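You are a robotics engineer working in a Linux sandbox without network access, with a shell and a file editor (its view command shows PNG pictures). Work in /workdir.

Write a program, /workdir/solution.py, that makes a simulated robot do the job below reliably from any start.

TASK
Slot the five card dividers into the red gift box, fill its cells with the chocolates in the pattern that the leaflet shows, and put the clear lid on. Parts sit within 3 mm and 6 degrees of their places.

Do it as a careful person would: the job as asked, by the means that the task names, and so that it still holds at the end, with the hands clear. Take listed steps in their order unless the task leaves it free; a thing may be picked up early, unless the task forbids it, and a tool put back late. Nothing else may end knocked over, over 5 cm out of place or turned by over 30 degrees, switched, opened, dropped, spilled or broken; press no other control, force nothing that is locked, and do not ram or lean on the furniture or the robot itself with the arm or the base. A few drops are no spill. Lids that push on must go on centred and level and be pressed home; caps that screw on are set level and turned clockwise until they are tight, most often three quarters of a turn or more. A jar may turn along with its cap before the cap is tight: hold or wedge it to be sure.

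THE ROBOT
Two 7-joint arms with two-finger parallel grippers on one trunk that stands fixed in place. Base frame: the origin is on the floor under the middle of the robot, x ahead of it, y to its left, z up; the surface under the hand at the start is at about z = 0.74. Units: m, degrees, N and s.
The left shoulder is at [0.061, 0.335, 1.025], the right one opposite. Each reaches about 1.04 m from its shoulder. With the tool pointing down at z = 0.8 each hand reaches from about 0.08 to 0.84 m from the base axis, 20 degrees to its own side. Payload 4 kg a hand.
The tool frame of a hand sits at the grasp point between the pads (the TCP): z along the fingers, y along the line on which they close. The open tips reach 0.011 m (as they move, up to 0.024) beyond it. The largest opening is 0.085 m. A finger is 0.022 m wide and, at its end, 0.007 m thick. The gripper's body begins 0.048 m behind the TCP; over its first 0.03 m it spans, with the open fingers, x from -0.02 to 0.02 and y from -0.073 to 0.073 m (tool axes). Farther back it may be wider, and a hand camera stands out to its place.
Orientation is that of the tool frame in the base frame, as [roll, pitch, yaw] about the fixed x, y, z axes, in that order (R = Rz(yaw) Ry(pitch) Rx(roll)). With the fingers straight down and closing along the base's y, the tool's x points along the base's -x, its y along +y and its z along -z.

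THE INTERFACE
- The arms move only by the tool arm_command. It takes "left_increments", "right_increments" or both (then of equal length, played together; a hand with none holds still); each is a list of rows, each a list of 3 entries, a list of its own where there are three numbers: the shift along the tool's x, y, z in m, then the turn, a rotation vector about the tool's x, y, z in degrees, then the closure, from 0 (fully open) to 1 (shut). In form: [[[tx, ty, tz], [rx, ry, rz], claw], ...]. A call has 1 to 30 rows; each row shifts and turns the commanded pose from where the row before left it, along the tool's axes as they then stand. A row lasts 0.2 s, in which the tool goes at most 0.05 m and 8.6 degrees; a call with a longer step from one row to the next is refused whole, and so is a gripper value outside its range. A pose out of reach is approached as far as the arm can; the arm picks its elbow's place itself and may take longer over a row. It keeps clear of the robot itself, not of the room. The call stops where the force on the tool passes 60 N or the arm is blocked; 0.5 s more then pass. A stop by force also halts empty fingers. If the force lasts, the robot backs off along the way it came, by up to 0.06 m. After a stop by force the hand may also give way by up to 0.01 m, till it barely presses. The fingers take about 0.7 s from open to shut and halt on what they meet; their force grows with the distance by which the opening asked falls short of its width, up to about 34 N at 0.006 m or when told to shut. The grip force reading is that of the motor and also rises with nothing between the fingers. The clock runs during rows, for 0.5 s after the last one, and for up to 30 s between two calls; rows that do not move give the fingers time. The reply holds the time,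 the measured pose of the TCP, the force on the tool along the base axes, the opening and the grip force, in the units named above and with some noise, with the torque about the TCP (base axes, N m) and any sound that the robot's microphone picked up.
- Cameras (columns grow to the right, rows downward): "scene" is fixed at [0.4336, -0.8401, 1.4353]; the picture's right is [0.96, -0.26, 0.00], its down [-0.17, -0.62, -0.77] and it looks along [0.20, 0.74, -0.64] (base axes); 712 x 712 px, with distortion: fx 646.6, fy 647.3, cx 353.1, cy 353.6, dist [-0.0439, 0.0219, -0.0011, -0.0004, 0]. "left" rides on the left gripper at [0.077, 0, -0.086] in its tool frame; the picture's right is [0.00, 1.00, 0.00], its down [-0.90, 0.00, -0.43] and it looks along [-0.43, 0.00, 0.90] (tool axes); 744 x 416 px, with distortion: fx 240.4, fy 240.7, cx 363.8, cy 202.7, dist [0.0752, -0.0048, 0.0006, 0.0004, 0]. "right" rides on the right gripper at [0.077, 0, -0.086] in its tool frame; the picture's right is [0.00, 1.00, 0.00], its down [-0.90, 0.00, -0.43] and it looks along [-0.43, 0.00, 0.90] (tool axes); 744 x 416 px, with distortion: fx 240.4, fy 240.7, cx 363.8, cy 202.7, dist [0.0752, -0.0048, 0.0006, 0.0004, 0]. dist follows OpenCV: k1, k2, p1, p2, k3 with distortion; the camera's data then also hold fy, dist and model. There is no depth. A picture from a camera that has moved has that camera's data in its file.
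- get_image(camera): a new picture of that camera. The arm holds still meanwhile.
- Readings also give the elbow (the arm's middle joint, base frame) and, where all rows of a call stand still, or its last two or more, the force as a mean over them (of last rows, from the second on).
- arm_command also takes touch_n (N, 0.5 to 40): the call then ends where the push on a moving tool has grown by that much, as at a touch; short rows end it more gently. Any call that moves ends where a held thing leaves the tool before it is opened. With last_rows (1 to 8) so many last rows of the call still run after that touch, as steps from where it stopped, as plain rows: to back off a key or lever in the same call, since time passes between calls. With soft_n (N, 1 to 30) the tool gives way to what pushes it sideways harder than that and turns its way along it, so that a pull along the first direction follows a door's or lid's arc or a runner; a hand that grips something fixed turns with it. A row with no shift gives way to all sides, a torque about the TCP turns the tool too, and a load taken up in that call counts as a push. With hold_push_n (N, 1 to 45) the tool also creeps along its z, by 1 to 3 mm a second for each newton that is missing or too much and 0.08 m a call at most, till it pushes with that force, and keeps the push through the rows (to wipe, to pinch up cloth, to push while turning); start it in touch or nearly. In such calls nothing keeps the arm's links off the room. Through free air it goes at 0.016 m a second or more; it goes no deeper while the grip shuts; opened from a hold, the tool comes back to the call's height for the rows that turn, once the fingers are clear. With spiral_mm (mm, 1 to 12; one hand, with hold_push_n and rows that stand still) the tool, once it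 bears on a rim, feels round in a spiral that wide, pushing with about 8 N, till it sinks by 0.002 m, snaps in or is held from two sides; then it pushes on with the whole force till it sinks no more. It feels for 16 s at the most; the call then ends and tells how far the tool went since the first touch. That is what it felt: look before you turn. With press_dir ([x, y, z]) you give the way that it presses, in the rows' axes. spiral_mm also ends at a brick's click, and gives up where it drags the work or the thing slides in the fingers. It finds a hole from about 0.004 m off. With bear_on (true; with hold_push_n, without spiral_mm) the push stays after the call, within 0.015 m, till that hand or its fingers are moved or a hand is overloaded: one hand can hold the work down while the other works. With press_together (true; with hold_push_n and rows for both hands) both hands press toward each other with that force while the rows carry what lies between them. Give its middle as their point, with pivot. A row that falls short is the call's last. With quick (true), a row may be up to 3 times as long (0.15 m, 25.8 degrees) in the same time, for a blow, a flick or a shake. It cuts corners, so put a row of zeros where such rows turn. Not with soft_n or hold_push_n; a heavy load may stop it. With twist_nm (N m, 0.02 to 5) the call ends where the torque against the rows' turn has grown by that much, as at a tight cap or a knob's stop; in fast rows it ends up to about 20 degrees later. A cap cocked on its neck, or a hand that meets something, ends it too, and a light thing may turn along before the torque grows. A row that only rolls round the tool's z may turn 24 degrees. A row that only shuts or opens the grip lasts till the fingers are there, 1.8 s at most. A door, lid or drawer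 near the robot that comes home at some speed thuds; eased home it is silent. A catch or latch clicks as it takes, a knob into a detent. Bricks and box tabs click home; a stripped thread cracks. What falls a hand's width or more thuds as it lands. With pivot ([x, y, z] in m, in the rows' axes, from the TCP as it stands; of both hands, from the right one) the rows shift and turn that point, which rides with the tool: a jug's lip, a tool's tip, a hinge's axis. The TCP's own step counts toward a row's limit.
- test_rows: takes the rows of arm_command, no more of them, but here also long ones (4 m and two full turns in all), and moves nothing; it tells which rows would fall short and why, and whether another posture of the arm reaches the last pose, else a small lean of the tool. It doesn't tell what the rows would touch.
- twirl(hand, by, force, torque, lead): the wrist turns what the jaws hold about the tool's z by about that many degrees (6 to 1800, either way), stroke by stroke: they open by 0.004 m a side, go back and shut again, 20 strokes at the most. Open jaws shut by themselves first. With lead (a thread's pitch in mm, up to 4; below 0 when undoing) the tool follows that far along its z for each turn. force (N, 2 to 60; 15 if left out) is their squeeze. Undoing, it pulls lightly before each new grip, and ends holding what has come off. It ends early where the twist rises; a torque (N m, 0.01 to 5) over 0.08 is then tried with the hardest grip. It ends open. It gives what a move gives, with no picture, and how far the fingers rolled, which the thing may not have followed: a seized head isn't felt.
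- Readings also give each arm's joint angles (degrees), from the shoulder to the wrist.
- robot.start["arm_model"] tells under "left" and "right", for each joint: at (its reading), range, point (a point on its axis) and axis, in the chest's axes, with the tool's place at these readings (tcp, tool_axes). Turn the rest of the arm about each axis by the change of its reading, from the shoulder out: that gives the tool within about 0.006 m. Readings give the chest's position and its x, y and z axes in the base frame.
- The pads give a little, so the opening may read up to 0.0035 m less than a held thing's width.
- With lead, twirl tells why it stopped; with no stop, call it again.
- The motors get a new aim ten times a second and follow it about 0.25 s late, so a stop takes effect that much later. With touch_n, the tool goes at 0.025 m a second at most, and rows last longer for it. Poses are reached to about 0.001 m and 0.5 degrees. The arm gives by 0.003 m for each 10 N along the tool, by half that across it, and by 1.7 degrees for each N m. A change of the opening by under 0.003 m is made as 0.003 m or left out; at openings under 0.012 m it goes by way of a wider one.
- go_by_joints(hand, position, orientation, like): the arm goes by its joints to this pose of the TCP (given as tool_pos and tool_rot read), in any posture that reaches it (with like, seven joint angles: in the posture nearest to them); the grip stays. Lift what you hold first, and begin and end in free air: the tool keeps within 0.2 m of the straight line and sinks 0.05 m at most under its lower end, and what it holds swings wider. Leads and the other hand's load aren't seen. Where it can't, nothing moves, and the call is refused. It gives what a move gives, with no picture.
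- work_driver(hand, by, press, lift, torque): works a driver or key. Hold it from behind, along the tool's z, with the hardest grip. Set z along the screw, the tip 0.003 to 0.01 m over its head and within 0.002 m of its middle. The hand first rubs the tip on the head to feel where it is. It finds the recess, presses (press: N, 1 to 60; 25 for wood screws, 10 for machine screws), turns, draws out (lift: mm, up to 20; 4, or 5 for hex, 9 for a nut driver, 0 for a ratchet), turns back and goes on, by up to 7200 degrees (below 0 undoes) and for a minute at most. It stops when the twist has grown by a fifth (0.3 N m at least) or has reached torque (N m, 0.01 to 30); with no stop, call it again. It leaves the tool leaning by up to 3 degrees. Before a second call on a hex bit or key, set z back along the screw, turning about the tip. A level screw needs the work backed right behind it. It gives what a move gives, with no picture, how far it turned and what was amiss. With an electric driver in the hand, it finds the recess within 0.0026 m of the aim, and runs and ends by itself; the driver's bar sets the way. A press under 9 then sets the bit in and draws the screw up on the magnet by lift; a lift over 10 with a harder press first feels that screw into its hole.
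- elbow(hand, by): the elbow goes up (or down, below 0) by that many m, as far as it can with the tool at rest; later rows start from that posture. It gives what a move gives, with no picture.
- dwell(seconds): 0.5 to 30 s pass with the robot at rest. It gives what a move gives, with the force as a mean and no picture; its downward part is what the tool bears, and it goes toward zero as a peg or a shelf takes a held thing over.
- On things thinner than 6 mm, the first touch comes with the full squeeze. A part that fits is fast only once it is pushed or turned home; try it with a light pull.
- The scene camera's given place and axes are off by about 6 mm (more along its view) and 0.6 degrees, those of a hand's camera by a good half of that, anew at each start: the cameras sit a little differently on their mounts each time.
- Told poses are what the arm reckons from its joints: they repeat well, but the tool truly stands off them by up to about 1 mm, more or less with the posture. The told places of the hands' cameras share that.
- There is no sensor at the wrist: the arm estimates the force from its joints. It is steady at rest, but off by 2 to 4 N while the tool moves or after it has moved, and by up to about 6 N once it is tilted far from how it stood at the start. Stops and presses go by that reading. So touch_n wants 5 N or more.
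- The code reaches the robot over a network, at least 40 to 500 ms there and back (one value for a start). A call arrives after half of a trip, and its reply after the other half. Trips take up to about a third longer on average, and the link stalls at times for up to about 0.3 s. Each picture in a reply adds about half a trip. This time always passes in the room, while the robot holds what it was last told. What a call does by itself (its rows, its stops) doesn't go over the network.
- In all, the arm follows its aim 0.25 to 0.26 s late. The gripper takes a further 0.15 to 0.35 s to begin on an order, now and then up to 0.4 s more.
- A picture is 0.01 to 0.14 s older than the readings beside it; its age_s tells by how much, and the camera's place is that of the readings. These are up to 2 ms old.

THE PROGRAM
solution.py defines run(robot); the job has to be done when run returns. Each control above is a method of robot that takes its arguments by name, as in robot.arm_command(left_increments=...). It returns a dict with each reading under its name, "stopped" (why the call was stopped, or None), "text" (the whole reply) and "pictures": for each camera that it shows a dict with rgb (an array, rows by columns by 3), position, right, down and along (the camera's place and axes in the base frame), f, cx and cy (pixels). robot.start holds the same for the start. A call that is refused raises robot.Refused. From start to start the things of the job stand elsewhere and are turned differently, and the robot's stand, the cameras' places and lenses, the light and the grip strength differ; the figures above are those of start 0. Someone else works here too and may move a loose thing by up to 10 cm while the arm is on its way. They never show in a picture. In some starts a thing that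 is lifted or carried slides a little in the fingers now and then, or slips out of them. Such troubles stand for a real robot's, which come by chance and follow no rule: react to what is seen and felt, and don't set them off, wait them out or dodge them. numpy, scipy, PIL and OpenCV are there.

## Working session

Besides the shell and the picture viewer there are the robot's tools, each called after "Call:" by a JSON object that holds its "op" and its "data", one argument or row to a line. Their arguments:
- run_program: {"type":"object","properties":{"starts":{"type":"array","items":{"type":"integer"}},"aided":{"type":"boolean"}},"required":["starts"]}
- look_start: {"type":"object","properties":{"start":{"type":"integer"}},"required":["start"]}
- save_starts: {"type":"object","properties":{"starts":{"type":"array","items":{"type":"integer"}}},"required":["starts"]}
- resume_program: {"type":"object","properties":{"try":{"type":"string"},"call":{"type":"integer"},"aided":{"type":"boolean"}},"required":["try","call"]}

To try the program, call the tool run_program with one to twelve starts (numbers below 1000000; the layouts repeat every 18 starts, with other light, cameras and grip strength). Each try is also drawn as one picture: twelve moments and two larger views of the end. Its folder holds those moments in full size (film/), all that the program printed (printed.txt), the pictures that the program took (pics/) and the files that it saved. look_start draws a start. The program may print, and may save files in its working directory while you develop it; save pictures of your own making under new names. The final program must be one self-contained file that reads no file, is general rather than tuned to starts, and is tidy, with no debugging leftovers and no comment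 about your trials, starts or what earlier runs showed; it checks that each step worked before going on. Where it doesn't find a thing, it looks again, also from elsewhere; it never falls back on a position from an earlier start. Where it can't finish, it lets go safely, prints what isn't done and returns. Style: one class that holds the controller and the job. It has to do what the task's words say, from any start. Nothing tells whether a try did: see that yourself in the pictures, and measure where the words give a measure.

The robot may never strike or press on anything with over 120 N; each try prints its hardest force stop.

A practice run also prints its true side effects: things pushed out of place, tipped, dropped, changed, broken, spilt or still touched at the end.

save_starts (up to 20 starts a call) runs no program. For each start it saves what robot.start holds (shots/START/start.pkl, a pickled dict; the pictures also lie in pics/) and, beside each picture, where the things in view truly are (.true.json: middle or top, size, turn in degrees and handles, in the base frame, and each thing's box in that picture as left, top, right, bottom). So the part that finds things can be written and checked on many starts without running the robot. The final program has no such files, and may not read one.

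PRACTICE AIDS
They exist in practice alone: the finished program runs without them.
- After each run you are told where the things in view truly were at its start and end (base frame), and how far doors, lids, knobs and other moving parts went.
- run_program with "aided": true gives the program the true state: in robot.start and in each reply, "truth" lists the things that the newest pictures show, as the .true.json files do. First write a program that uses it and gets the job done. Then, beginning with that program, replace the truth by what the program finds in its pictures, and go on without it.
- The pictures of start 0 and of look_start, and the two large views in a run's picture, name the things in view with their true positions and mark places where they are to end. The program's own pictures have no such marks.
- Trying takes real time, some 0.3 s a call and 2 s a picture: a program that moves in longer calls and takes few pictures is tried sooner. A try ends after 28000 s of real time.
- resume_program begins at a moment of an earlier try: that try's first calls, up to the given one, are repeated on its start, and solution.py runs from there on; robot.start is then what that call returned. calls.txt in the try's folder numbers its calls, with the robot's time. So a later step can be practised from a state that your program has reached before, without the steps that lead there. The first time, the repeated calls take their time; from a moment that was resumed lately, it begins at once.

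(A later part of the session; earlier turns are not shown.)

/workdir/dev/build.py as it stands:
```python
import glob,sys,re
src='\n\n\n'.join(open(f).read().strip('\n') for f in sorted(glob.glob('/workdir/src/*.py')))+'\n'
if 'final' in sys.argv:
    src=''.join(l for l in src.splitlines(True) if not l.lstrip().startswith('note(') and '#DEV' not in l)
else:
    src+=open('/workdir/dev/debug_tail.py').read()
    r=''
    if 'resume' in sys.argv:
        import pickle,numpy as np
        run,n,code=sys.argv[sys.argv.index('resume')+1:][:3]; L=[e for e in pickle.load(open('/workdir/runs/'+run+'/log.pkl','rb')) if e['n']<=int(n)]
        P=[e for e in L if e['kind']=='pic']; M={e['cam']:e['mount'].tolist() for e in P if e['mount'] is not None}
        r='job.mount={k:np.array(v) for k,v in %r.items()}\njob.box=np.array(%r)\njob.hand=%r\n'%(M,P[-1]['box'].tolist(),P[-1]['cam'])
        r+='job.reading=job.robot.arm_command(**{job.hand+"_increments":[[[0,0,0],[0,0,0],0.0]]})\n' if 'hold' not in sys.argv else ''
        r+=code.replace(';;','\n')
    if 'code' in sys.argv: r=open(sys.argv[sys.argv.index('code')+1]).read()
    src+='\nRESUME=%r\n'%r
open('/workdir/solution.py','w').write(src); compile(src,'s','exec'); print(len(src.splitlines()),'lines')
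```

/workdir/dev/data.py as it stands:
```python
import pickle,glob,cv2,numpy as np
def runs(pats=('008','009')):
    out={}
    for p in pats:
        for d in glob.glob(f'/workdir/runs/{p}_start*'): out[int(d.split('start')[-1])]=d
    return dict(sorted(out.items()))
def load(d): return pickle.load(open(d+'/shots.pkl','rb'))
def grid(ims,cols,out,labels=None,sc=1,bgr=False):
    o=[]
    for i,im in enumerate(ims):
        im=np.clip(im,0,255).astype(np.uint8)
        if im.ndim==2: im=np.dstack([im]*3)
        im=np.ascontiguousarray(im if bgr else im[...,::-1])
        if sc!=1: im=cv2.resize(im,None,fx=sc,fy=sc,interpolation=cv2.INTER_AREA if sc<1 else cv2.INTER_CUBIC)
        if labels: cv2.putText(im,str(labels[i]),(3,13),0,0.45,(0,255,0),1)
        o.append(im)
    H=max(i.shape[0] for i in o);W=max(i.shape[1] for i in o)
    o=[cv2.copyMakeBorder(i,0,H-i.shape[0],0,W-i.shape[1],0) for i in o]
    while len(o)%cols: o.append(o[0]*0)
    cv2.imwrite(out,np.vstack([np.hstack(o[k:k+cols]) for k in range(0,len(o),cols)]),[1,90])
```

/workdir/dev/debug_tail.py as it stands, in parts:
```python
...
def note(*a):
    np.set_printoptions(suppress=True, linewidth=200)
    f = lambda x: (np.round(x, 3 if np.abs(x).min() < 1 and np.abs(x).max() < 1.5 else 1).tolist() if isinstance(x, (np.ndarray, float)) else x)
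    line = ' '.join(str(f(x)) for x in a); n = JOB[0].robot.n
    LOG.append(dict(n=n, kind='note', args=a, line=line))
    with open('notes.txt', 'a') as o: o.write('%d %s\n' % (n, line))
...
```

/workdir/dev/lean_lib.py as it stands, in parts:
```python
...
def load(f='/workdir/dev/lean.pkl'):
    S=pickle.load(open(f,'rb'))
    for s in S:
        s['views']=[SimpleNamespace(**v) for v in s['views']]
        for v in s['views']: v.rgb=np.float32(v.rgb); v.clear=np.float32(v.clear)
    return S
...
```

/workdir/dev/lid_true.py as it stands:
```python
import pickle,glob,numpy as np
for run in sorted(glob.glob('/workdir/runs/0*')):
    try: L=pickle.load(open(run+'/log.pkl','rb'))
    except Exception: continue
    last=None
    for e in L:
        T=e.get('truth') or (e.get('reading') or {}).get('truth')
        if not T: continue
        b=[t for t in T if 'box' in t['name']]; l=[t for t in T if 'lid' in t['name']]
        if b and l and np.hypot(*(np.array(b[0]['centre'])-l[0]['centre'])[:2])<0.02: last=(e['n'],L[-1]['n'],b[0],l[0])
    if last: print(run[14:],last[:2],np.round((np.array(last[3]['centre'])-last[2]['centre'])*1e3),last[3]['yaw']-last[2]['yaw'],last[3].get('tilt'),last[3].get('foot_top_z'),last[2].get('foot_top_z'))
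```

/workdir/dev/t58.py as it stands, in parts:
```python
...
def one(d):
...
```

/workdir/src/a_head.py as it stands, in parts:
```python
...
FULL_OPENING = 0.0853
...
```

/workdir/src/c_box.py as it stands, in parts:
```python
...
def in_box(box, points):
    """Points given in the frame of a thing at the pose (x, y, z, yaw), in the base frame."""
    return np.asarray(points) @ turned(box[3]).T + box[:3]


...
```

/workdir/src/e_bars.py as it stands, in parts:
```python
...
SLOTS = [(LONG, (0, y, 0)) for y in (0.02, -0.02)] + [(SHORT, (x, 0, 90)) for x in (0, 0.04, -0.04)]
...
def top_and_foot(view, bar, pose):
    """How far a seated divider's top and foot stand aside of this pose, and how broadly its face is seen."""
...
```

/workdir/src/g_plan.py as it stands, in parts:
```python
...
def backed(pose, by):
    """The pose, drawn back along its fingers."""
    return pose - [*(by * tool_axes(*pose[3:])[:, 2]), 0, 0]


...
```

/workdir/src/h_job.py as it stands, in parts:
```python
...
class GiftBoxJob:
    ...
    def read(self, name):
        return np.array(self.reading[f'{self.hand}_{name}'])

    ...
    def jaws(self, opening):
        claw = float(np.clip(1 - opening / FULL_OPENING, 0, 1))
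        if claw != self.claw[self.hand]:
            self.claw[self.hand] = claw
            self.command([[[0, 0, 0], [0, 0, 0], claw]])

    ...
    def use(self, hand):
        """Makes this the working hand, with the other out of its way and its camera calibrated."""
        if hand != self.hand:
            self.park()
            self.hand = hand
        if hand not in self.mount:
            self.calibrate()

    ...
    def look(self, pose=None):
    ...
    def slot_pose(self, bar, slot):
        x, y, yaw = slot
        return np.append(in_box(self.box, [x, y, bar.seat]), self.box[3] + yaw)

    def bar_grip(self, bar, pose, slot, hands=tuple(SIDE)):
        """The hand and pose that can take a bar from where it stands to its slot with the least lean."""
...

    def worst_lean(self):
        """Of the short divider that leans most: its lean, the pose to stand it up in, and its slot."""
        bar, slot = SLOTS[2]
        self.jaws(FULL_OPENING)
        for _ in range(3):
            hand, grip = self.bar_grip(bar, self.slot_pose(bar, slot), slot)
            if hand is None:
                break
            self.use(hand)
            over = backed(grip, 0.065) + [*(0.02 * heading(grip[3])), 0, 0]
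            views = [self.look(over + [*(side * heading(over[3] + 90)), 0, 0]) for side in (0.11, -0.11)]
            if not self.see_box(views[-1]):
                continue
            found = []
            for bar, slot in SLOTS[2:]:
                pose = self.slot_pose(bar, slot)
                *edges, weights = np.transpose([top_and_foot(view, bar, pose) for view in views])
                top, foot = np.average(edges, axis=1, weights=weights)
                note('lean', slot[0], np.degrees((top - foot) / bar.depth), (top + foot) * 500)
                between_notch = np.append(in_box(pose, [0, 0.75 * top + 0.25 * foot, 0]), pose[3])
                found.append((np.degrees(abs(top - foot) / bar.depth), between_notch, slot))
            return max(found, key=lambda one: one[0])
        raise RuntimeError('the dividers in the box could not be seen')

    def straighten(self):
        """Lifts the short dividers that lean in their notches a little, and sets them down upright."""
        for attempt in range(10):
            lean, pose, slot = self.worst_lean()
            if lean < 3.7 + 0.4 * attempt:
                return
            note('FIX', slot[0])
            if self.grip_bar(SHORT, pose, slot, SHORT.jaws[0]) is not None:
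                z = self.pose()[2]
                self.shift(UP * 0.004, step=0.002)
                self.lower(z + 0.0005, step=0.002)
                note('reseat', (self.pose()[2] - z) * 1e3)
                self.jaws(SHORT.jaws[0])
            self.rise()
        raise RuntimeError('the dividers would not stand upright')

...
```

Call:
{"op": "run_program", "data": {
  "starts": [176,177,180,182,188,192],
  "aided": true
}}

```text
start 176: the program ran to its end; ended at 80 s after 51 calls; force stops 0; side effects: none; picture: runs/053_start176/film.png
truly, at the start (base frame, m): red gift box middle [0.435, 0.194, 0.751], turned 109.0 degrees; long card divider middle [0.732, 0.301, 0.756], turned -74.0 degrees; long card divider middle [0.671, 0.284, 0.756], turned -74.0 degrees; short card divider middle [0.609, 0.266, 0.756], turned -74.0 degrees; short card divider middle [0.64, 0.275, 0.756], turned -74.0 degrees; short card divider middle [0.702, 0.292, 0.756], turned -74.0 degrees; dark chocolate middle [0.488, -0.195, 0.752], turned -128.0 degrees; dark chocolate middle [0.729, -0.191, 0.752], turned 91.0 degrees; dark chocolate middle [0.505, -0.026, 0.752], turned -37.0 degrees; dark chocolate middle [0.563, -0.376, 0.752], turned 7.0 degrees; raspberry chocolate middle [0.572, -0.018, 0.751], turned -56.0 degrees; raspberry chocolate middle [0.734, -0.359, 0.751], turned -123.0 degrees; raspberry chocolate middle [0.73, -0.093, 0.751], turned 177.0 degrees; raspberry chocolate middle [0.474, -0.321, 0.751], turned -115.0 degrees; white truffle middle [0.781, -0.31, 0.754], turned -118.0 degrees; white truffle middle [0.565, -0.262, 0.764], turned 109.0 degrees
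truly, at the end (base frame, m): red gift box middle [0.435, 0.193, 0.751], turned 109.0 degrees; long card divider middle [0.732, 0.301, 0.756], turned -74.0 degrees; long card divider middle [0.671, 0.284, 0.756], turned -74.0 degrees; short card divider middle [0.609, 0.266, 0.756], turned -74.0 degrees; short card divider middle [0.64, 0.275, 0.756], turned -74.0 degrees; short card divider middle [0.702, 0.292, 0.756], turned -74.0 degrees; dark chocolate middle [0.488, -0.195, 0.752], turned -128.0 degrees; dark chocolate middle [0.729, -0.191, 0.752], turned 91.0 degrees; dark chocolate middle [0.505, -0.026, 0.752], turned -37.0 degrees; dark chocolate middle [0.563, -0.376, 0.752], turned 7.0 degrees; raspberry chocolate middle [0.572, -0.018, 0.751], turned -56.0 degrees; raspberry chocolate middle [0.734, -0.359, 0.751], turned -123.0 degrees; raspberry chocolate middle [0.73, -0.093, 0.751], turned 177.0 degrees; raspberry chocolate middle [0.474, -0.321, 0.751], turned -115.0 degrees; white truffle middle [0.781, -0.31, 0.754], turned -118.0 degrees; white truffle middle [0.565, -0.262, 0.764], turned 109.0 degrees

start 177: the program ran to its end; ended at 63 s after 40 calls; force stops 0; side effects: none; picture: runs/053_start177/film.png
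truly, at the start (base frame, m): red gift box middle [0.485, 0.173, 0.751], turned -1.0 degrees; long card divider middle [0.633, 0.414, 0.756], turned -59.0 degrees; long card divider middle [0.578, 0.382, 0.756], turned -59.0 degrees; short card divider middle [0.524, 0.349, 0.756], turned -59.0 degrees; short card divider middle [0.551, 0.365, 0.756], turned -59.0 degrees; short card divider middle [0.606, 0.398, 0.756], turned -59.0 degrees; dark chocolate middle [0.76, -0.105, 0.752], turned -37.0 degrees; dark chocolate middle [0.475, -0.022, 0.752], turned 177.0 degrees; dark chocolate middle [0.556, -0.012, 0.752], turned -58.0 degrees; dark chocolate middle [0.502, -0.101, 0.752], turned -175.0 degrees; raspberry chocolate middle [0.648, -0.01, 0.751], turned -14.0 degrees; raspberry chocolate middle [0.49, -0.143, 0.751], turned -171.0 degrees; raspberry chocolate middle [0.501, -0.329, 0.751], turned -22.0 degrees; raspberry chocolate middle [0.463, -0.212, 0.751], turned 136.0 degrees; white truffle middle [0.694, -0.098, 0.764], turned -23.0 degrees; white truffle middle [0.693, -0.295, 0.764], turned -139.0 degrees
truly, at the end (base frame, m): red gift box middle [0.486, 0.172, 0.751], turned -2.0 degrees; long card divider middle [0.633, 0.414, 0.756], turned -59.0 degrees; long card divider middle [0.578, 0.382, 0.756], turned -59.0 degrees; short card divider middle [0.524, 0.349, 0.756], turned -59.0 degrees; short card divider middle [0.551, 0.365, 0.756], turned -59.0 degrees; short card divider middle [0.606, 0.398, 0.756], turned -59.0 degrees; dark chocolate middle [0.76, -0.105, 0.752], turned -37.0 degrees; dark chocolate middle [0.475, -0.022, 0.752], turned 177.0 degrees; dark chocolate middle [0.556, -0.012, 0.752], turned -58.0 degrees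; dark chocolate middle [0.502, -0.101, 0.752], turned -175.0 degrees; raspberry chocolate middle [0.648, -0.01, 0.751], turned -14.0 degrees; raspberry chocolate middle [0.49, -0.143, 0.751], turned -171.0 degrees; raspberry chocolate middle [0.501, -0.329, 0.751], turned -22.0 degrees; raspberry chocolate middle [0.463, -0.212, 0.751], turned 136.0 degrees; white truffle middle [0.694, -0.098, 0.764], turned -23.0 degrees; white truffle middle [0.693, -0.295, 0.764], turned -139.0 degrees

start 180: the program ran to its end; ended at 55 s after 38 calls; force stops 0; side effects: none; picture: runs/053_start180/film.png
truly, at the start (base frame, m): red gift box middle [0.578, 0.036, 0.751], turned 180.0 degrees; long card divider middle [0.621, 0.327, 0.756], turned -98.0 degrees; long card divider middle [0.558, 0.335, 0.756], turned -98.0 degrees; short card divider middle [0.494, 0.344, 0.756], turned -98.0 degrees; short card divider middle [0.526, 0.34, 0.756], turned -98.0 degrees; short card divider middle [0.589, 0.331, 0.756], turned -98.0 degrees; dark chocolate middle [0.464, -0.36, 0.752], turned 159.0 degrees; dark chocolate middle [0.599, -0.319, 0.764], turned 15.0 degrees; dark chocolate middle [0.741, -0.057, 0.752], turned 70.0 degrees; dark chocolate middle [0.636, -0.22, 0.764], turned 30.0 degrees; raspberry chocolate middle [0.659, -0.368, 0.751], turned -161.0 degrees; raspberry chocolate middle [0.739, -0.319, 0.751], turned -47.0 degrees; raspberry chocolate middle [0.602, -0.398, 0.751], turned 58.0 degrees; raspberry chocolate middle [0.521, -0.313, 0.763], turned -77.0 degrees; white truffle middle [0.759, -0.172, 0.752], turned -136.0 degrees; white truffle middle [0.537, -0.409, 0.752], turned -176.0 degrees
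truly, at the end (base frame, m): red gift box middle [0.579, 0.036, 0.751], turned -180.0 degrees; long card divider middle [0.621, 0.327, 0.756], turned -98.0 degrees; long card divider middle [0.558, 0.335, 0.756], turned -98.0 degrees; short card divider middle [0.494, 0.344, 0.756], turned -98.0 degrees; short card divider middle [0.526, 0.34, 0.756], turned -98.0 degrees; short card divider middle [0.589, 0.331, 0.756], turned -98.0 degrees; dark chocolate middle [0.464, -0.36, 0.752], turned 159.0 degrees; dark chocolate middle [0.599, -0.319, 0.764], turned 15.0 degrees; dark chocolate middle [0.741, -0.057, 0.752], turned 70.0 degrees; dark chocolate middle [0.636, -0.22, 0.764], turned 30.0 degrees; raspberry chocolate middle [0.659, -0.368, 0.751], turned -161.0 degrees; raspberry chocolate middle [0.739, -0.319, 0.751], turned -47.0 degrees; raspberry chocolate middle [0.602, -0.398, 0.751], turned 58.0 degrees; raspberry chocolate middle [0.521, -0.313, 0.763], turned -77.0 degrees; white truffle middle [0.759, -0.172, 0.752], turned -136.0 degrees; white truffle middle [0.537, -0.409, 0.752], turned -176.0 degrees

start 182: the program ran to its end; ended at 64 s after 40 calls; force stops 0; side effects: none; picture: runs/053_start182/film.png
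truly, at the start (base frame, m): red gift box middle [0.643, 0.061, 0.751], turned 1.0 degrees; long card divider middle [0.681, 0.295, 0.756], turned -69.0 degrees; long card divider middle [0.621, 0.272, 0.756], turned -69.0 degrees; short card divider middle [0.562, 0.249, 0.756], turned -69.0 degrees; short card divider middle [0.592, 0.261, 0.756], turned -69.0 degrees; short card divider middle [0.651, 0.284, 0.756], turned -69.0 degrees; dark chocolate middle [0.491, 0.06, 0.752], turned 150.0 degrees; dark chocolate middle [0.502, -0.178, 0.752], turned 83.0 degrees; dark chocolate middle [0.678, -0.257, 0.764], turned -107.0 degrees; dark chocolate middle [0.506, 0.013, 0.752], turned -95.0 degrees; raspberry chocolate middle [0.548, -0.328, 0.751], turned -180.0 degrees; raspberry chocolate middle [0.645, -0.311, 0.763], turned -64.0 degrees; raspberry chocolate middle [0.658, -0.066, 0.753], turned -2.0 degrees; raspberry chocolate middle [0.789, -0.272, 0.751], turned -175.0 degrees; white truffle middle [0.724, -0.079, 0.752], turned 44.0 degrees; white truffle middle [0.781, -0.05, 0.752], turned 42.0 degrees
truly, at the end (base frame, m): red gift box middle [0.644, 0.061, 0.751], turned 1.0 degrees; long card divider middle [0.681, 0.295, 0.756], turned -69.0 degrees; long card divider middle [0.621, 0.272, 0.756], turned -69.0 degrees; short card divider middle [0.562, 0.249, 0.756], turned -69.0 degrees; short card divider middle [0.592, 0.261, 0.756], turned -69.0 degrees; short card divider middle [0.651, 0.284, 0.756], turned -69.0 degrees; dark chocolate middle [0.491, 0.06, 0.752], turned 150.0 degrees; dark chocolate middle [0.502, -0.178, 0.752], turned 83.0 degrees; dark chocolate middle [0.678, -0.257, 0.764], turned -107.0 degrees; dark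 chocolate middle [0.506, 0.013, 0.752], turned -95.0 degrees; raspberry chocolate middle [0.548, -0.328, 0.751], turned -180.0 degrees; raspberry chocolate middle [0.645, -0.311, 0.763], turned -64.0 degrees; raspberry chocolate middle [0.658, -0.066, 0.753], turned -2.0 degrees; raspberry chocolate middle [0.789, -0.272, 0.751], turned -175.0 degrees; white truffle middle [0.724, -0.079, 0.752], turned 44.0 degrees; white truffle middle [0.781, -0.05, 0.752], turned 42.0 degrees

start 188: the program ran to its end; ended at 95 s after 64 calls; force stops 0; side effects: none; picture: runs/053_start188/film.png
truly, at the start (base frame, m): red gift box middle [0.596, -0.077, 0.751], turned -86.0 degrees; long card divider middle [0.699, 0.245, 0.756], turned -66.0 degrees; long card divider middle [0.64, 0.219, 0.756], turned -66.0 degrees; short card divider middle [0.582, 0.193, 0.756], turned -66.0 degrees; short card divider middle [0.611, 0.206, 0.756], turned -66.0 degrees; short card divider middle [0.67, 0.232, 0.756], turned -66.0 degrees; dark chocolate middle [0.506, -0.391, 0.757], turned -149.0 degrees; dark chocolate middle [0.736, -0.42, 0.752], turned -72.0 degrees; dark chocolate middle [0.472, -0.124, 0.752], turned 51.0 degrees; dark chocolate middle [0.445, -0.39, 0.752], turned 104.0 degrees; raspberry chocolate middle [0.757, -0.357, 0.751], turned 10.0 degrees; raspberry chocolate middle [0.568, -0.466, 0.751], turned -83.0 degrees; raspberry chocolate middle [0.485, -0.212, 0.751], turned -159.0 degrees; raspberry chocolate middle [0.763, -0.119, 0.751], turned -141.0 degrees; white truffle middle [0.496, -0.442, 0.752], turned -64.0 degrees; white truffle middle [0.676, -0.283, 0.764], turned -37.0 degrees
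truly, at the end (base frame, m): red gift box middle [0.596, -0.077, 0.751], turned -86.0 degrees; long card divider middle [0.699, 0.245, 0.756], turned -66.0 degrees; long card divider middle [0.64, 0.219, 0.756], turned -66.0 degrees; short card divider middle [0.582, 0.193, 0.756], turned -66.0 degrees; short card divider middle [0.611, 0.206, 0.756], turned -66.0 degrees; short card divider middle [0.67, 0.232, 0.756], turned -66.0 degrees; dark chocolate middle [0.506, -0.391, 0.757], turned -149.0 degrees; dark chocolate middle [0.736, -0.42, 0.752], turned -72.0 degrees; dark chocolate middle [0.472, -0.124, 0.752], turned 51.0 degrees; dark chocolate middle [0.445, -0.39, 0.752], turned 104.0 degrees; raspberry chocolate middle [0.757, -0.357, 0.751], turned 10.0 degrees; raspberry chocolate middle [0.568, -0.466, 0.751], turned -83.0 degrees; raspberry chocolate middle [0.485, -0.212, 0.751], turned -159.0 degrees; raspberry chocolate middle [0.763, -0.119, 0.751], turned -141.0 degrees; white truffle middle [0.496, -0.442, 0.752], turned -64.0 degrees; white truffle middle [0.676, -0.283, 0.764], turned -37.0 degrees

start 192: the program ran to its end; ended at 63 s after 39 calls; force stops 0; side effects: none; picture: runs/053_start192/film.png
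truly, at the start (base frame, m): red gift box middle [0.646, 0.077, 0.751], turned -92.0 degrees; long card divider middle [0.644, 0.278, 0.756], turned -89.0 degrees; long card divider middle [0.58, 0.277, 0.756], turned -89.0 degrees; short card divider middle [0.516, 0.276, 0.756], turned -89.0 degrees; short card divider middle [0.548, 0.277, 0.756], turned -89.0 degrees; short card divider middle [0.612, 0.278, 0.756], turned -89.0 degrees; dark chocolate middle [0.775, -0.076, 0.757], turned -31.0 degrees; dark chocolate middle [0.811, -0.022, 0.752], turned -135.0 degrees; dark chocolate middle [0.668, -0.07, 0.764], turned -109.0 degrees; dark chocolate middle [0.513, 0.104, 0.752], turned -22.0 degrees; raspberry chocolate middle [0.747, -0.257, 0.763], turned -142.0 degrees; raspberry chocolate middle [0.513, -0.022, 0.751], turned -40.0 degrees; raspberry chocolate middle [0.674, -0.323, 0.751], turned -33.0 degrees; raspberry chocolate middle [0.756, -0.344, 0.751], turned -104.0 degrees; white truffle middle [0.588, -0.243, 0.764], turned -116.0 degrees; white truffle middle [0.577, -0.16, 0.764], turned 162.0 degrees
truly, at the end (base frame, m): red gift box middle [0.646, 0.077, 0.751], turned -92.0 degrees; long card divider middle [0.644, 0.278, 0.756], turned -89.0 degrees; long card divider middle [0.58, 0.277, 0.756], turned -89.0 degrees; short card divider middle [0.516, 0.276, 0.756], turned -89.0 degrees; short card divider middle [0.548, 0.277, 0.756], turned -89.0 degrees; short card divider middle [0.612, 0.278, 0.756], turned -89.0 degrees; dark chocolate middle [0.775, -0.076, 0.757], turned -31.0 degrees; dark chocolate middle [0.811, -0.022, 0.752], turned -135.0 degrees; dark chocolate middle [0.668, -0.07, 0.764], turned -109.0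 degrees; dark chocolate middle [0.513, 0.104, 0.752], turned -22.0 degrees; raspberry chocolate middle [0.747, -0.257, 0.763], turned -142.0 degrees; raspberry chocolate middle [0.513, -0.022, 0.751], turned -40.0 degrees; raspberry chocolate middle [0.674, -0.323, 0.751], turned -33.0 degrees; raspberry chocolate middle [0.756, -0.344, 0.751], turned -104.0 degrees; white truffle middle [0.588, -0.243, 0.764], turned -116.0 degrees; white truffle middle [0.577, -0.16, 0.764], turned 162.0 degrees
```

```bash
cd /workdir/dev; python lid_true.py | tail; grep -h -E "seat|after" ../runs/053*/notes.txt; python - <<'EOF'
import pickle
L=pickle.load(open('/workdir/runs/053_start177/log.pkl','rb'))
for e in L:
    if e['kind']=='pic': print(e['n'],e['tag'],len(e['truth']),[t for t in e['truth'] if 'lid' in t['name']])
EOF
```

```text
44 seat lid -0.536 [-0.4, 2.0, 2.1]
50 after lid [-0.587, 0.71, 0.0, 0.154] True 1.8
33 seat lid -0.215 [0.2, -0.5, 1.6]
39 after lid [0.24, -0.407, 0.0, -1.389] True 3.1
31 seat lid -0.056 [2.2, 0.3, 1.6]
37 after lid [-0.812, -0.392, 0.0, 0.373] True 1.9
33 seat lid -0.575 [-0.2, 0.7, -0.9]
39 after lid [-1.2, -1.7, 0.0, -0.0] True 1.4
30 after lid None None None
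57 seat lid -0.982 [0.7, 0.2, 2.3]
63 after lid [-1.111, 0.87, 0.0, -0.006] True 2.0
32 seat lid -0.795 [-1.0, 2.2, 5.4]
38 after lid [-0.536, 0.387, 0.0, 0.0] True 2.5
3 survey 16 []
5 survey 16 []
7 survey 16 []
9 calibrate 16 []
11 calibrate 16 []
13 calibrate 16 []
15 take_bar 16 []
17 take_bar 16 []
30 line_up 16 []
39 bar_in_place 16 []
```

```bash
cd /workdir; cat runs/053_start188/notes.txt | cut -c1-200; ls runs/053_start177/film; python -c "
from PIL import Image; im=Image.open('runs/053_start177/film.png'); print(im.size)"
```

```text
15 lying lid [781.5, 30.4, 771.0, -167.2] True 1.7
17 lying lid [780.8, 30.7, 771.0, -167.3] True 1.9
24 bite lid 30.9 [0.8, 0.0, 0.8, 177.7, -15.0]
25 STOPPED stopped in row 3 (left hand): the held thing left the tool; the commanded pose is now the measured one
30 after lid None None None
32 lying lid None None None
40 lying lid [770.1, 28.8, 771.0, 19.8] True 1.8
42 lying lid [770.1, 28.8, 771.0, 19.8] True 1.8
48 bite lid 32.0 [0.8, 0.0, 0.8, 199.8, -15.0]
52 held lid [-0.861, -0.595, 0.0, 0.119] True 2.9
57 seat lid -0.982 [0.7, 0.2, 2.3]
63 after lid [-1.111, 0.87, 0.0, -0.006] True 2.0
64 END t=95 cpu=3
00_0s.png
01_5s.png
02_12s.png
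03_19s.png
04_25s.png
05_30s.png
06_35s.png
07_42s.png
08_47s.png
09_53s.png
10_58s.png
11_63s.png
(1280, 1000)
```

View /workdir/runs/053_start177/film.png

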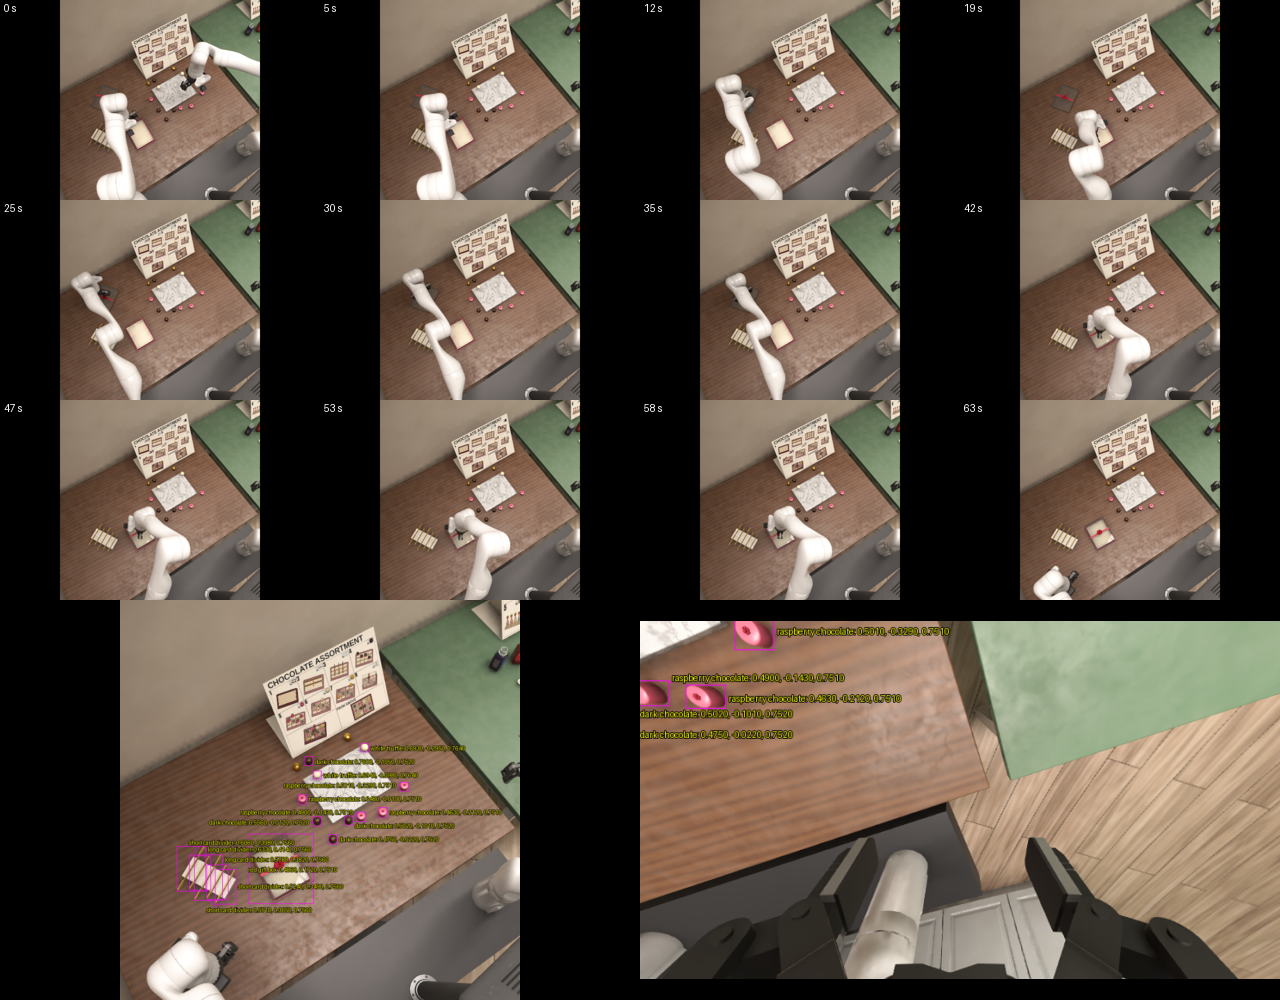

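```bash
cd /workdir; python - <<'EOF'
p='src/h_job.py'; s=open(p).read()
a=s.index('    def worst_lean'); b=s.index('    def straighten')
s=s[:a]+'''    def side_views(self):
        """Two pictures of the box that show the one and the other face of the short dividers."""
        bar, slot = SLOTS[2]
        for _ in range(3):
            hand, grip = self.bar_grip(bar, self.slot_pose(bar, slot), slot)
            if hand is None:
                break
            self.use(hand)
            self.jaws(FULL_OPENING)
            over = backed(grip, 0.065)
            views = [self.look([*in_box(over, [0.02, side, 0]), *over[3:]]) for side in (0.11, -0.11)]
            if all(map(self.see_box, views)):
                return views
        raise RuntimeError('the dividers in the box could not be seen')

    def worst_lean(self):
        """Of the short divider that leans most: its lean, the pose to stand it up in, and its slot."""
        views, found = self.side_views(), []
        for bar, slot in SLOTS[2:]:
            pose = self.slot_pose(bar, slot)
            *edges, weights = np.transpose([top_and_foot(view, bar, pose) for view in views])
            top, foot = np.average(edges, axis=1, weights=weights)
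            note('lean', slot[0], np.degrees((top - foot) / bar.depth), (top + foot) * 500)
            in_notch = np.append(in_box(pose, [0, 0.75 * top + 0.25 * foot, 0]), pose[3])
            found.append((np.degrees(abs(top - foot) / bar.depth), in_notch, slot))
        return max(found, key=lambda one: one[0])

'''+s[b:]
open(p,'w').write(s)
EOF
grep -n -A4 "^def in_box" src/*.py; cat src/c_box.py src/d_choc.py
```

```text
src/c_box.py:3:def in_box(box, points):
src/c_box.py-4-    """Points given in the frame of a thing at the pose (x, y, z, yaw), in the base frame."""
src/c_box.py-5-    return np.asarray(points) @ turned(box[3]).T + box[:3]
src/c_box.py-6-
src/c_box.py-7-
# ---------------------------------------------------------------- the box

def in_box(box, points):
    """Points given in the frame of a thing at the pose (x, y, z, yaw), in the base frame."""
    return np.asarray(points) @ turned(box[3]).T + box[:3]


def beyond(pose, half_size, points):
    """How far points lie outside a level rectangle at this pose."""
    return np.max(abs((points[..., :2] - pose[:2]) @ turned(pose[3])[:2, :2]) - half_size, axis=-1)


def rough_box(views):
    def stencil(along, across):
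        out = np.maximum(along - BOX_INSIDE[0], across - BOX_INSIDE[1])
        return (share(abs(out - 0.005) < 0.005) - share(abs(out + 0.016) < 0.004) / 2
                - share(abs(out - 0.024) < 0.004) / 2)
    (x, y, yaw), score = best_match(plan_of(views, 'red', TABLE + 0.008)[0], stencil)
    return np.array([x, y, TABLE, yaw]) if score > 0.33 else None


def box_outline(view, box, with_rim):
    """Points on the box's outline, and on the inside of its rim, with the way into the red."""
    eye = (view.eye - box[:3]) @ turned(box[3])
    points, ways = [], []
    for axis, sign in product((0, 1), (-1, 1)):
        out = np.eye(3)[axis] * sign
        far, wall = eye @ out, BOX_OUTSIDE[axis]
        shadow = wall + (wall - far) * (BOX_RIM - BOX_FLOOR) / (eye[2] - BOX_RIM)
        if shadow > BOX_FLANGE[axis]:
            borders = [(BOX_OUTSIDE, BOX_RIM, -1)]
        else:
            borders = [(BOX_FLANGE, BOX_FLOOR, -1)]
        for size, height, way in borders + [(BOX_INSIDE, BOX_RIM, 1)] * with_rim:
            for along in np.linspace(-0.9, 0.9, 28) * size[1 - axis]:
                points.append(out * size[axis] + np.eye(3)[1 - axis] * along + UP * height)
                ways.append(out * way)
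    return np.array(points), np.array(ways)


def box_edges(view, box, reach):
    """Finds those borders within reach pixels: their points, pixels and normals."""
    points, ways = box_outline(view, box, with_rim=reach <= 3)
    seen = project(view, in_box(box, points))
    tangent = unit(project(view, in_box(box, points + 1e-3 * np.cross(ways, UP))) - seen + 1e-9)
    normal = tangent[:, ::-1] * [1, -1]
    normal *= np.sign(np.sum(normal * (project(view, in_box(box, points + 1e-3 * ways)) - seen), 1))[:, None]
    steps = np.arange(-reach - 2.5, reach + 2.6, 0.5)
    pixels = (seen[:, None, None] + normal[:, None, None] * steps[:, None, None]
              + tangent[:, None, None] * np.arange(-2, 3)[:, None])
    rgb, clear = sample(view.rgb, pixels).mean(2), sample(view.clear, pixels).min(2)

    purple = rgb @ PURPLE
    rise = purple[:, 4:] - purple[:, :-4]
    outermost = ramp(purple[:, :-4], 45, 15) if reach > 3 else 1
    at = np.argmax((rise * outermost)[:, 3:-3], axis=1) + 3
    rows, near = np.arange(len(points)), np.arange(-3, 4)
    peak = rise[rows[:, None], at[:, None] + near]
    peak = np.maximum(peak - 0.5 * peak[:, 3:4], 0) + 1e-9
    offset = steps[at + 2] + peak @ (near * 0.5) / peak.sum(1) + 0.45    # blur widens the narrow rim
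    good = ((rise[rows, at] > 8) & (purple[rows, at + 5] > 10)
            & (clear[rows, at - 3] > 0.9) & (clear[rows, at + 5] > 0.9))
    in_sight = (sample(view.clear, seen[:, None]) > 0.9).sum()
    return points[good], (seen + normal * offset[:, None])[good], normal[good], in_sight


def fit_outlines(views, x, scale, poses, prior, reaches):
    """Fits x so that the boxes poses(x), one a view, lie on their edges; gives x or None, and its support."""
    def misses(x):
        return np.concatenate([np.sum((project(view, in_box(box, points)) - pixels) * normals, 1)
                               for view, box, (points, pixels, normals, _) in zip(views, poses(x), edges)])

    def cost(x):
        miss = misses(x) / (reach / 5)
        return np.concatenate([0.4 * miss / (1 + miss ** 2) ** 0.27, prior(x)])

    for reach in reaches:
        edges = [box_edges(view, box, reach) for view, box in zip(views, poses(x))]
        if min(len(e[0]) for e in edges) < 20:
            return None, 0
        x = least_squares(cost, x, x_scale=scale, max_nfev=15).x
    agreed = abs(misses(x)) < 1.0
    on_ends = np.concatenate([abs(e[0][:, 0]) > BOX_INSIDE[0] - 1e-6 for e in edges])
    enough = agreed.sum() > 0.4 * sum(e[3] for e in edges)
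    both_ways = min(agreed[on_ends].sum(), agreed[~on_ends].sum()) >= 8
    return (x, agreed.sum()) if enough and both_ways and abs(x[2] - TABLE) < 0.0022 else (None, 0)


def fit_box(view, box, wide=(12, 6, 3, 2)):
    """The box's pose as this picture shows it, or None if it is not near the given one."""
    fits = [fit_outlines([view], np.array([*box[:2], TABLE, box[3]]), [1e-3, 1e-3, 1e-3, 0.5],
                         lambda x: [x], lambda x: (x[2:3] - TABLE) / 0.001, reaches) for reaches in (wide, (3, 2))]
    return max(fits, key=lambda fit: fit[1])[0]    # the wide search takes the rim for a flange that is hidden


def fit_mount(views, box):
    """The box's pose and the camera's mount, from pictures at different turns of the hand."""
    scale = np.array([1e-3, 1e-3, 1e-4, 0.5] + [4e-3] * 3 + [6e-3] * 3 + [6e-4] * 3 * len(views))
    start = np.concatenate([box, np.zeros(len(scale) - 4)])
    start[2] = TABLE
    weight = np.where(np.isin(np.arange(len(scale)), (0, 1, 3)), 0, 1 / scale)

    def poses(x):
        for view in views:
            set_mount(view, x[4:10])
        return [x[:4] + [*play, 0] for play in x[10:].reshape(-1, 3)]

    x = fit_outlines(views, start, scale, poses, lambda x: (x - start) * weight, (20, 12, 6, 3, 2))[0]
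    return (None, None) if x is None else (x[:4], x[4:10])


# ---------------------------------------------------------------- chocolates

def dome(radius, shoulder, top, squareness=2.0):
    """A profile of (radius, height) pairs in mm: an upright side, rounded off from the shoulder on."""
    t = np.linspace(0, np.pi / 2, 7)
    rounded = np.clip([np.cos(t), np.sin(t)], 0, 1) ** (2 / squareness)
    return [(radius, 0), *zip(radius * rounded[0], shoulder + (top - shoulder) * rounded[1])]


def lathe(profile):
    """The points of a turned profile, about the middle of a chocolate."""
    return np.array([heading(a) * r + UP * h for r, h in profile for a in range(0, 360, 15)]) / 1e3 - UP * MIDDLE


MIDDLE, RADIUS = 0.0115, 0.0137
PROFILE = {'dark': dome(13.7, 12, 23.5), 'gold': dome(13.1, 13, 23, 2.6),
           'pink': [(13.6, 0), (13.6, 18.5), (12, 20.3)], 'white': [(13, 8.5)] + dome(13.3, 11, 24.2)[1:]}
BODY = {kind: lathe(profile) for kind, profile in PROFILE.items()}
BERRY = lathe([(4.2, 20.3), (3, 22)])
FOOT = {kind: lathe([(11, 0), (13.4, 8.5)] if kind == 'white' else PROFILE[kind][:1]) for kind in PROFILE}
TRUST = {'dark': (0.4, 8, 4, 14), 'pink': (1, 4, 3, 0), 'white': (1, 4, 0, 13), 'gold': (1, 4, 0, 0)}
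LEAST_SCORE = {'dark': 0.44, 'pink': 0.75, 'white': 0.2, 'gold': 0.65}
LEAST_GAIN = {'dark': 0.075, 'pink': 0.06, 'white': 0.09, 'gold': 0.035}    # by which a lean must beat upright
PATCH_STEP = 0.0005
LEANS = np.array([heading(a) * np.sin(t) + UP * np.cos(t) for t in np.radians(np.arange(0, 181, 15))
                  for a in np.linspace(0, 360, max(1, int(24 * np.sin(t))), endpoint=False)])


def girth(kind, height):
    """A chocolate's radius at this height over its foot."""
    radii, heights = np.transpose(PROFILE[kind]) / 1e3
    return np.interp(height, heights, radii)


def rough_chocolates(views):
    """Everything in these pictures that may be a chocolate, the likeliest first."""
    span = np.arange(-13, 14) * PLAN_STEP
    away = np.hypot(*np.meshgrid(span, span))
    found = []
    for view, kind in product(views, BODY):
        plan, seen = plan_of([view], kind, TABLE + 0.017)
        core, ring = (cv2.filter2D(np.dstack([plan, seen]), -1, np.float32(share(mask)))
                      for mask in (away < 0.011, abs(away - 0.023) < 0.003))
        score = (core[..., 0] - 2 * ring[..., 0]) * (ring[..., 1] > 0.75) * (core[..., 1] > 0.95)
        peaks = (score > 0.35) & (score == cv2.dilate(score, np.ones((13, 13))))
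        for row, col in np.argwhere(peaks):
            weights = plan[max(row - 9, 0):row + 10, max(col - 9, 0):col + 10]
            places = PLAN[max(row - 9, 0):row + 10, max(col - 9, 0):col + 10]
            middle = np.append(np.tensordot(weights, places, 2) / weights.sum(), TABLE + 0.017)
            found.append(SimpleNamespace(kind=kind, middle=middle, score=score[row, col] * unit(view.eye - middle)[2]))
    kept = []
    for spot in sorted(found, key=lambda spot: -spot.score):
        if all(np.linalg.norm(spot.middle - other.middle) > 0.022 for other in kept):
            kept.append(spot)
    return kept


def disc(size):
    return cv2.getStructuringElement(cv2.MORPH_ELLIPSE, (size, size))


def filled(mask):
    """The convex hull of the mask's biggest piece."""
    pieces = cv2.findContours(np.uint8(mask), cv2.RETR_EXTERNAL, cv2.CHAIN_APPROX_SIMPLE)[0]
    hull = np.zeros(mask.shape, np.float32)
    return cv2.fillConvexPoly(hull, cv2.convexHull(max(pieces, key=cv2.contourArea)), 1) if pieces else hull


def stripes(rgb):
    """How much each pixel is part of a thin orange line."""
    return cv2.morphologyEx(rgb, cv2.MORPH_TOPHAT, disc(7)) @ [1, 0, -1]


def chocolate_patch(view, kind, middle, reach):
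    """A square-on close-up round a point: evidence for a chocolate's body, outline and topping."""
    sight = unit(middle - view.eye)
    across = unit(np.cross(view.axes[:, 1], sight))
    axes = np.column_stack([across, np.cross(sight, across), sight])
    half = 40 + round(reach / PATCH_STEP)
    grid = np.dstack(np.meshgrid(*[np.arange(-half, half + 1) * PATCH_STEP] * 2))
    rgb, clear = colours_at(view, middle + grid @ axes[:, :2].T)
    topping = (likeness(rgb, 'berry') - 0.15) * (kind == 'pink')
    if kind == 'dark':
        lines = stripes(rgb)
        topping = ramp(lines, 6, max(16, 0.6 * lines.max())) - 0.06
        rgb = cv2.morphologyEx(rgb, cv2.MORPH_OPEN, disc(9))
    body = likeness(rgb, kind)
    if kind == 'white':
        body = np.maximum(body, filled(body > 0.5) * ramp(rgb[..., 1], 120, 140))
    else:
        body = np.maximum(body, cv2.erode(filled(body > 0.5), disc(7)) * (kind != 'pink'))

    smooth = cv2.GaussianBlur(np.log(rgb + 25), (0, 0), 1.0)
    outward = unit(grid + 1e-9)
    slope = np.gradient(smooth, axis=1) * outward[..., :1] + np.gradient(smooth, axis=0) * outward[..., 1:]
    edge, rise = (ridge / np.maximum(cv2.dilate(ridge, np.ones((7, 7))), 0.08) - 0.4
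                  for ridge in (np.linalg.norm(slope, axis=-1), np.maximum(slope.sum(-1), 0)))
    evidence = np.dstack([2 * body - 1, rise if kind == 'dark' else edge, topping, edge]) * clear[..., None]
    return np.float32(evidence * TRUST[kind]), axes, np.linalg.norm(middle - view.eye)


def chocolate_stencil(kind, axis, axes, distance):
    """What that evidence should be for a chocolate whose top points along axis."""
    side = unit(np.cross(axis, [1.0, 0.013, 0.007]))
    turn = np.column_stack([side, np.cross(axis, side), axis]).T @ axes
    facing = -turn[2, 2]

    def drawn(part):
        q = part @ turn
        hull = cv2.convexHull(np.int32((q[:, :2] / (1 + q[:, 2:] / distance) / PATCH_STEP * 0.985 + 40) * 16))
        return cv2.fillConvexPoly(np.zeros((81, 81), np.float32), hull, 1, shift=4)

    body, foot = drawn(BODY[kind]), drawn(FOOT[kind]) * (facing < (0 if kind == 'white' else -0.75))
    if kind == 'white':
        body *= 1 - foot
    outline, rim = np.hypot(*np.gradient(body)), np.hypot(*np.gradient(foot))
    if kind == 'dark':
        x, y = np.meshgrid(*[np.arange(-40, 41) * PATCH_STEP / RADIUS] * 2)
        normal = np.dstack([x, y, -np.sqrt(np.maximum(1 - x * x - y * y, 0))])
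        topping = body * (ramp(normal @ turn[2], 0.3, 0.6) - 0.5)
        body, outline = body * (1 - foot / 2), outline * (rim == 0)    # its foot may glare
    else:
        topping = drawn(BERRY) * (facing > 0.05)
    return np.float32(np.dstack([body, outline, topping, rim]) / (np.pi * (RADIUS / PATCH_STEP) ** 2))


def match_chocolate(views, kind, middle, leans, shifts):
    """The best score and middle for each lean, among the shifts of the given middle."""
    reach = np.linalg.norm(shifts, axis=1).max() + PATCH_STEP
    scores = np.tile(-np.float64((middle + shifts)[:, 2] < TABLE + 0.008), (len(leans), 1))
    for view in views:
        evidence, axes, distance = chocolate_patch(view, kind, middle, reach)
        pixels = (shifts @ axes[:, :2] / PATCH_STEP + (len(evidence) - 81) / 2)[:, None]
        for row, axis in zip(scores, leans):
            answer = cv2.matchTemplate(evidence, chocolate_stencil(kind, axis, axes, distance), cv2.TM_CCORR)
            row += sample(answer, pixels)[:, 0] / len(views)
    return scores.max(1), middle + shifts[scores.argmax(1)]


def lattice(reach, step, axes=np.eye(3)):
    span = np.arange(-round(reach / step), round(reach / step) + 1) * step
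    return np.array(list(product(span, repeat=len(axes)))) @ axes


def from_above(view, point, reach=0.018):
    """A level close-up round a point: its colours, and each pixel's distance and offset from the point."""
    offsets = np.dstack(np.meshgrid(*[np.arange(-reach, reach + 1e-6, PATCH_STEP)] * 2)) @ LEVEL
    return colours_at(view, point + offsets)[0], np.linalg.norm(offsets, axis=-1), offsets


def creaminess(rgb):
    return -np.median(rgb @ PURPLE / (rgb[:, 1] + 1))


def shows_top(view, kind, middle):
    """Whether a picture from above shows the top of an upright chocolate of this kind."""
    rgb, away, offsets = from_above(view, middle + 0.009 * UP)
    light, inner = np.log(rgb[..., 1] + 10), away < 0.0093
    if kind == 'dark':    # stripes on every side of the middle
        halves = [inner & (offsets @ heading(a) > 0.001) for a in range(0, 360, 45)]
        return min(np.percentile(stripes(rgb)[half], 90) for half in halves) > 4
    if kind == 'pink':    # a berry in the middle
        return np.median(light[abs(away - 0.008) < 0.002]) - np.median(light[away < 0.0035]) > 0.45
    if kind == 'white':    # none of its brown cup
        return creaminess(rgb[inner]) > 0.035 and np.median(light[inner]) - np.percentile(light[inner], 3) < 0.6
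    return np.mean(rgb[inner, 1] > 220) < 0.6    # only the flat foot of the foil glares all over


def ground_share(view, middle, kind):
    """How much of the table round a chocolate looks like this kind of thing."""
    rgb, away, _ = from_above(view, np.append(middle[:2], TABLE), 0.027)
    return np.mean((likeness(rgb, kind) * rgb.any(-1))[abs(away - 0.026) < 0.001])


def is_chocolate(view, fit):
    """Whether a fit is good, and neither the lid's red bow nor a piece of something bigger that is dark."""
    rgb, away, _ = from_above(view, fit.middle)
    bow = likeness(rgb[away < 0.01], 'berry').mean() > 0.6
    gap = fit.score < 0.6 and ground_share(view, fit.middle, 'dark') > 0.2
    return fit.score > LEAST_SCORE[fit.kind] and not bow and not gap


def fit_chocolate(views, kind, middle):
    """The middle, axis and score of a chocolate that several pictures show near this point."""
    for reach, step in ((0.014, 0.001), (0.004, 0.0005)):
        middle = match_chocolate(views, kind, middle, [UP], lattice(reach, step))[1][0]
    aloft = middle[2] > TABLE + MIDDLE + 0.006 and ground_share(views[0], middle, 'wood') > 0.8
    top = shows_top(views[0], kind, middle) and not aloft    # a foot that is turned up passes for a whole one aloft
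    leans = LEANS if top else LEANS[LEANS[:, 2] < (0.1 if aloft else 0.9)]
    scores, middles = match_chocolate(views, kind, middle, leans, lattice(0.005, 0.0005) * (1 if top else 2.4))
    best = np.argmax(scores)
    leans = np.vstack([UP, unit(leans[best] + lattice(0.15, 0.15))])
    scores, middles = match_chocolate(views, kind, middles[best], leans, lattice(0.003, 0.00025))
    best = 0 if top and scores.max() < scores[0] + LEAST_GAIN[kind] else 1 + np.argmax(scores[1:])
    return SimpleNamespace(kind=kind, middle=middles[best], axis=leans[best], score=scores[best])


def find_truffle(view, middle):
    """A white truffle on the cream floor, by its dark rim: its middle and how distinct the rim is."""
    shifts = lattice(0.008, 0.0005, LEVEL)
    rings = np.array([[heading(a) * r for a in range(0, 360, 10)] for r in (0.0115, 0.0133, 0.0141)])
    light = np.log(colours_at(view, middle + shifts[:, None, None] + rings)[0].sum(-1) + 10)
    fall = np.clip(light[:, 0] - light[:, 1:].min(1), -0.1, 0.35)
    weights = np.exp(60 * fall.mean(1))
    return middle + weights @ shifts / weights.sum(), np.percentile(fall[weights.argmax()], 30)


def cell_content(view, cell):
    """The chocolate that a picture from above shows in a cell, or None. The kind of a fallen one is a guess."""
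    middle, found = cell + UP * MIDDLE, []
    for kind in ('dark', 'pink', 'gold'):
        (score,), (place,) = match_chocolate([view], kind, middle, [UP], lattice(0.009, 0.00025, LEVEL))
        found.append((score + 0.15 - LEAST_SCORE[kind], kind, place, score))
    margin, kind, place, score = max(found, key=lambda f: f[0])
    if margin < 0:
        kind, (place, rim) = 'white', find_truffle(view, middle)
        if rim < 0.2:
            rgb, away, _ = from_above(view, cell + 0.008 * UP)
            slopes = np.gradient(cv2.GaussianBlur(np.log(rgb + 25), (0, 0), 1.5), axis=(0, 1))
            plain = np.percentile(np.linalg.norm(slopes, axis=(0, 3))[away < 0.015], 95) < 0.14
            note('rim', rim, plain, creaminess(rgb[away < 0.008]) > 0)
            if plain and creaminess(rgb[away < 0.008]) > 0:
                return None
            return SimpleNamespace(kind=None if plain else kind, middle=middle if plain else place, upright=False)
    upright = shows_top(view, kind, place)
    if kind == 'gold':
        leaning = match_chocolate([view], kind, place, LEANS[LEANS[:, 2] < 0.8], lattice(0.003, 0.0005, LEVEL))[0]
        note('content', kind, score, leaning.max() - score)
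        upright = upright and leaning.max() < score + 0.025
    return SimpleNamespace(kind=kind, middle=place, upright=upright)
```

```bash
cd /workdir; python dev/build.py final; awk 'length>120' solution.py; grep -n -i -E "note\(|DEV|pickle|open\(|print\(|truth|start [0-9]|trial" solution.py; python -m pyflakes solution.py 2>&1 | head; cp solution.py final_v2.py; cp -r src src_bak10; cat dev/ends.py
```

```text
1740 lines
686:        """For each trial pose: the card less the background inside its outlines, and their whole area."""
1738:        print(f"Not done: {', '.join(job.to_do) or 'moving the hand clear'}, because {trouble}.")
python3.13: No module named pyflakes
"""Montage of the last picture each try took (the look at the lid), cropped about the bow."""
import sys,glob,cv2,numpy as np
sys.path.insert(0,'/workdir/dev')
from data import grid
ims=[];lab=[]
for run in sorted(sum([glob.glob('/workdir/runs/'+r+'*') for r in sys.argv[1:]],[])):
    f=max([f for f in glob.glob(run+'/pics/*.png')],key=lambda f:int(f.split('/')[-1].split('_')[0]))
    im=cv2.imread(f)[...,::-1]; ims.append(im[20:400,160:570]); lab.append(run.split('start')[-1])
grid(ims,4,'/workdir/v/a.jpg',lab,0.95)
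```

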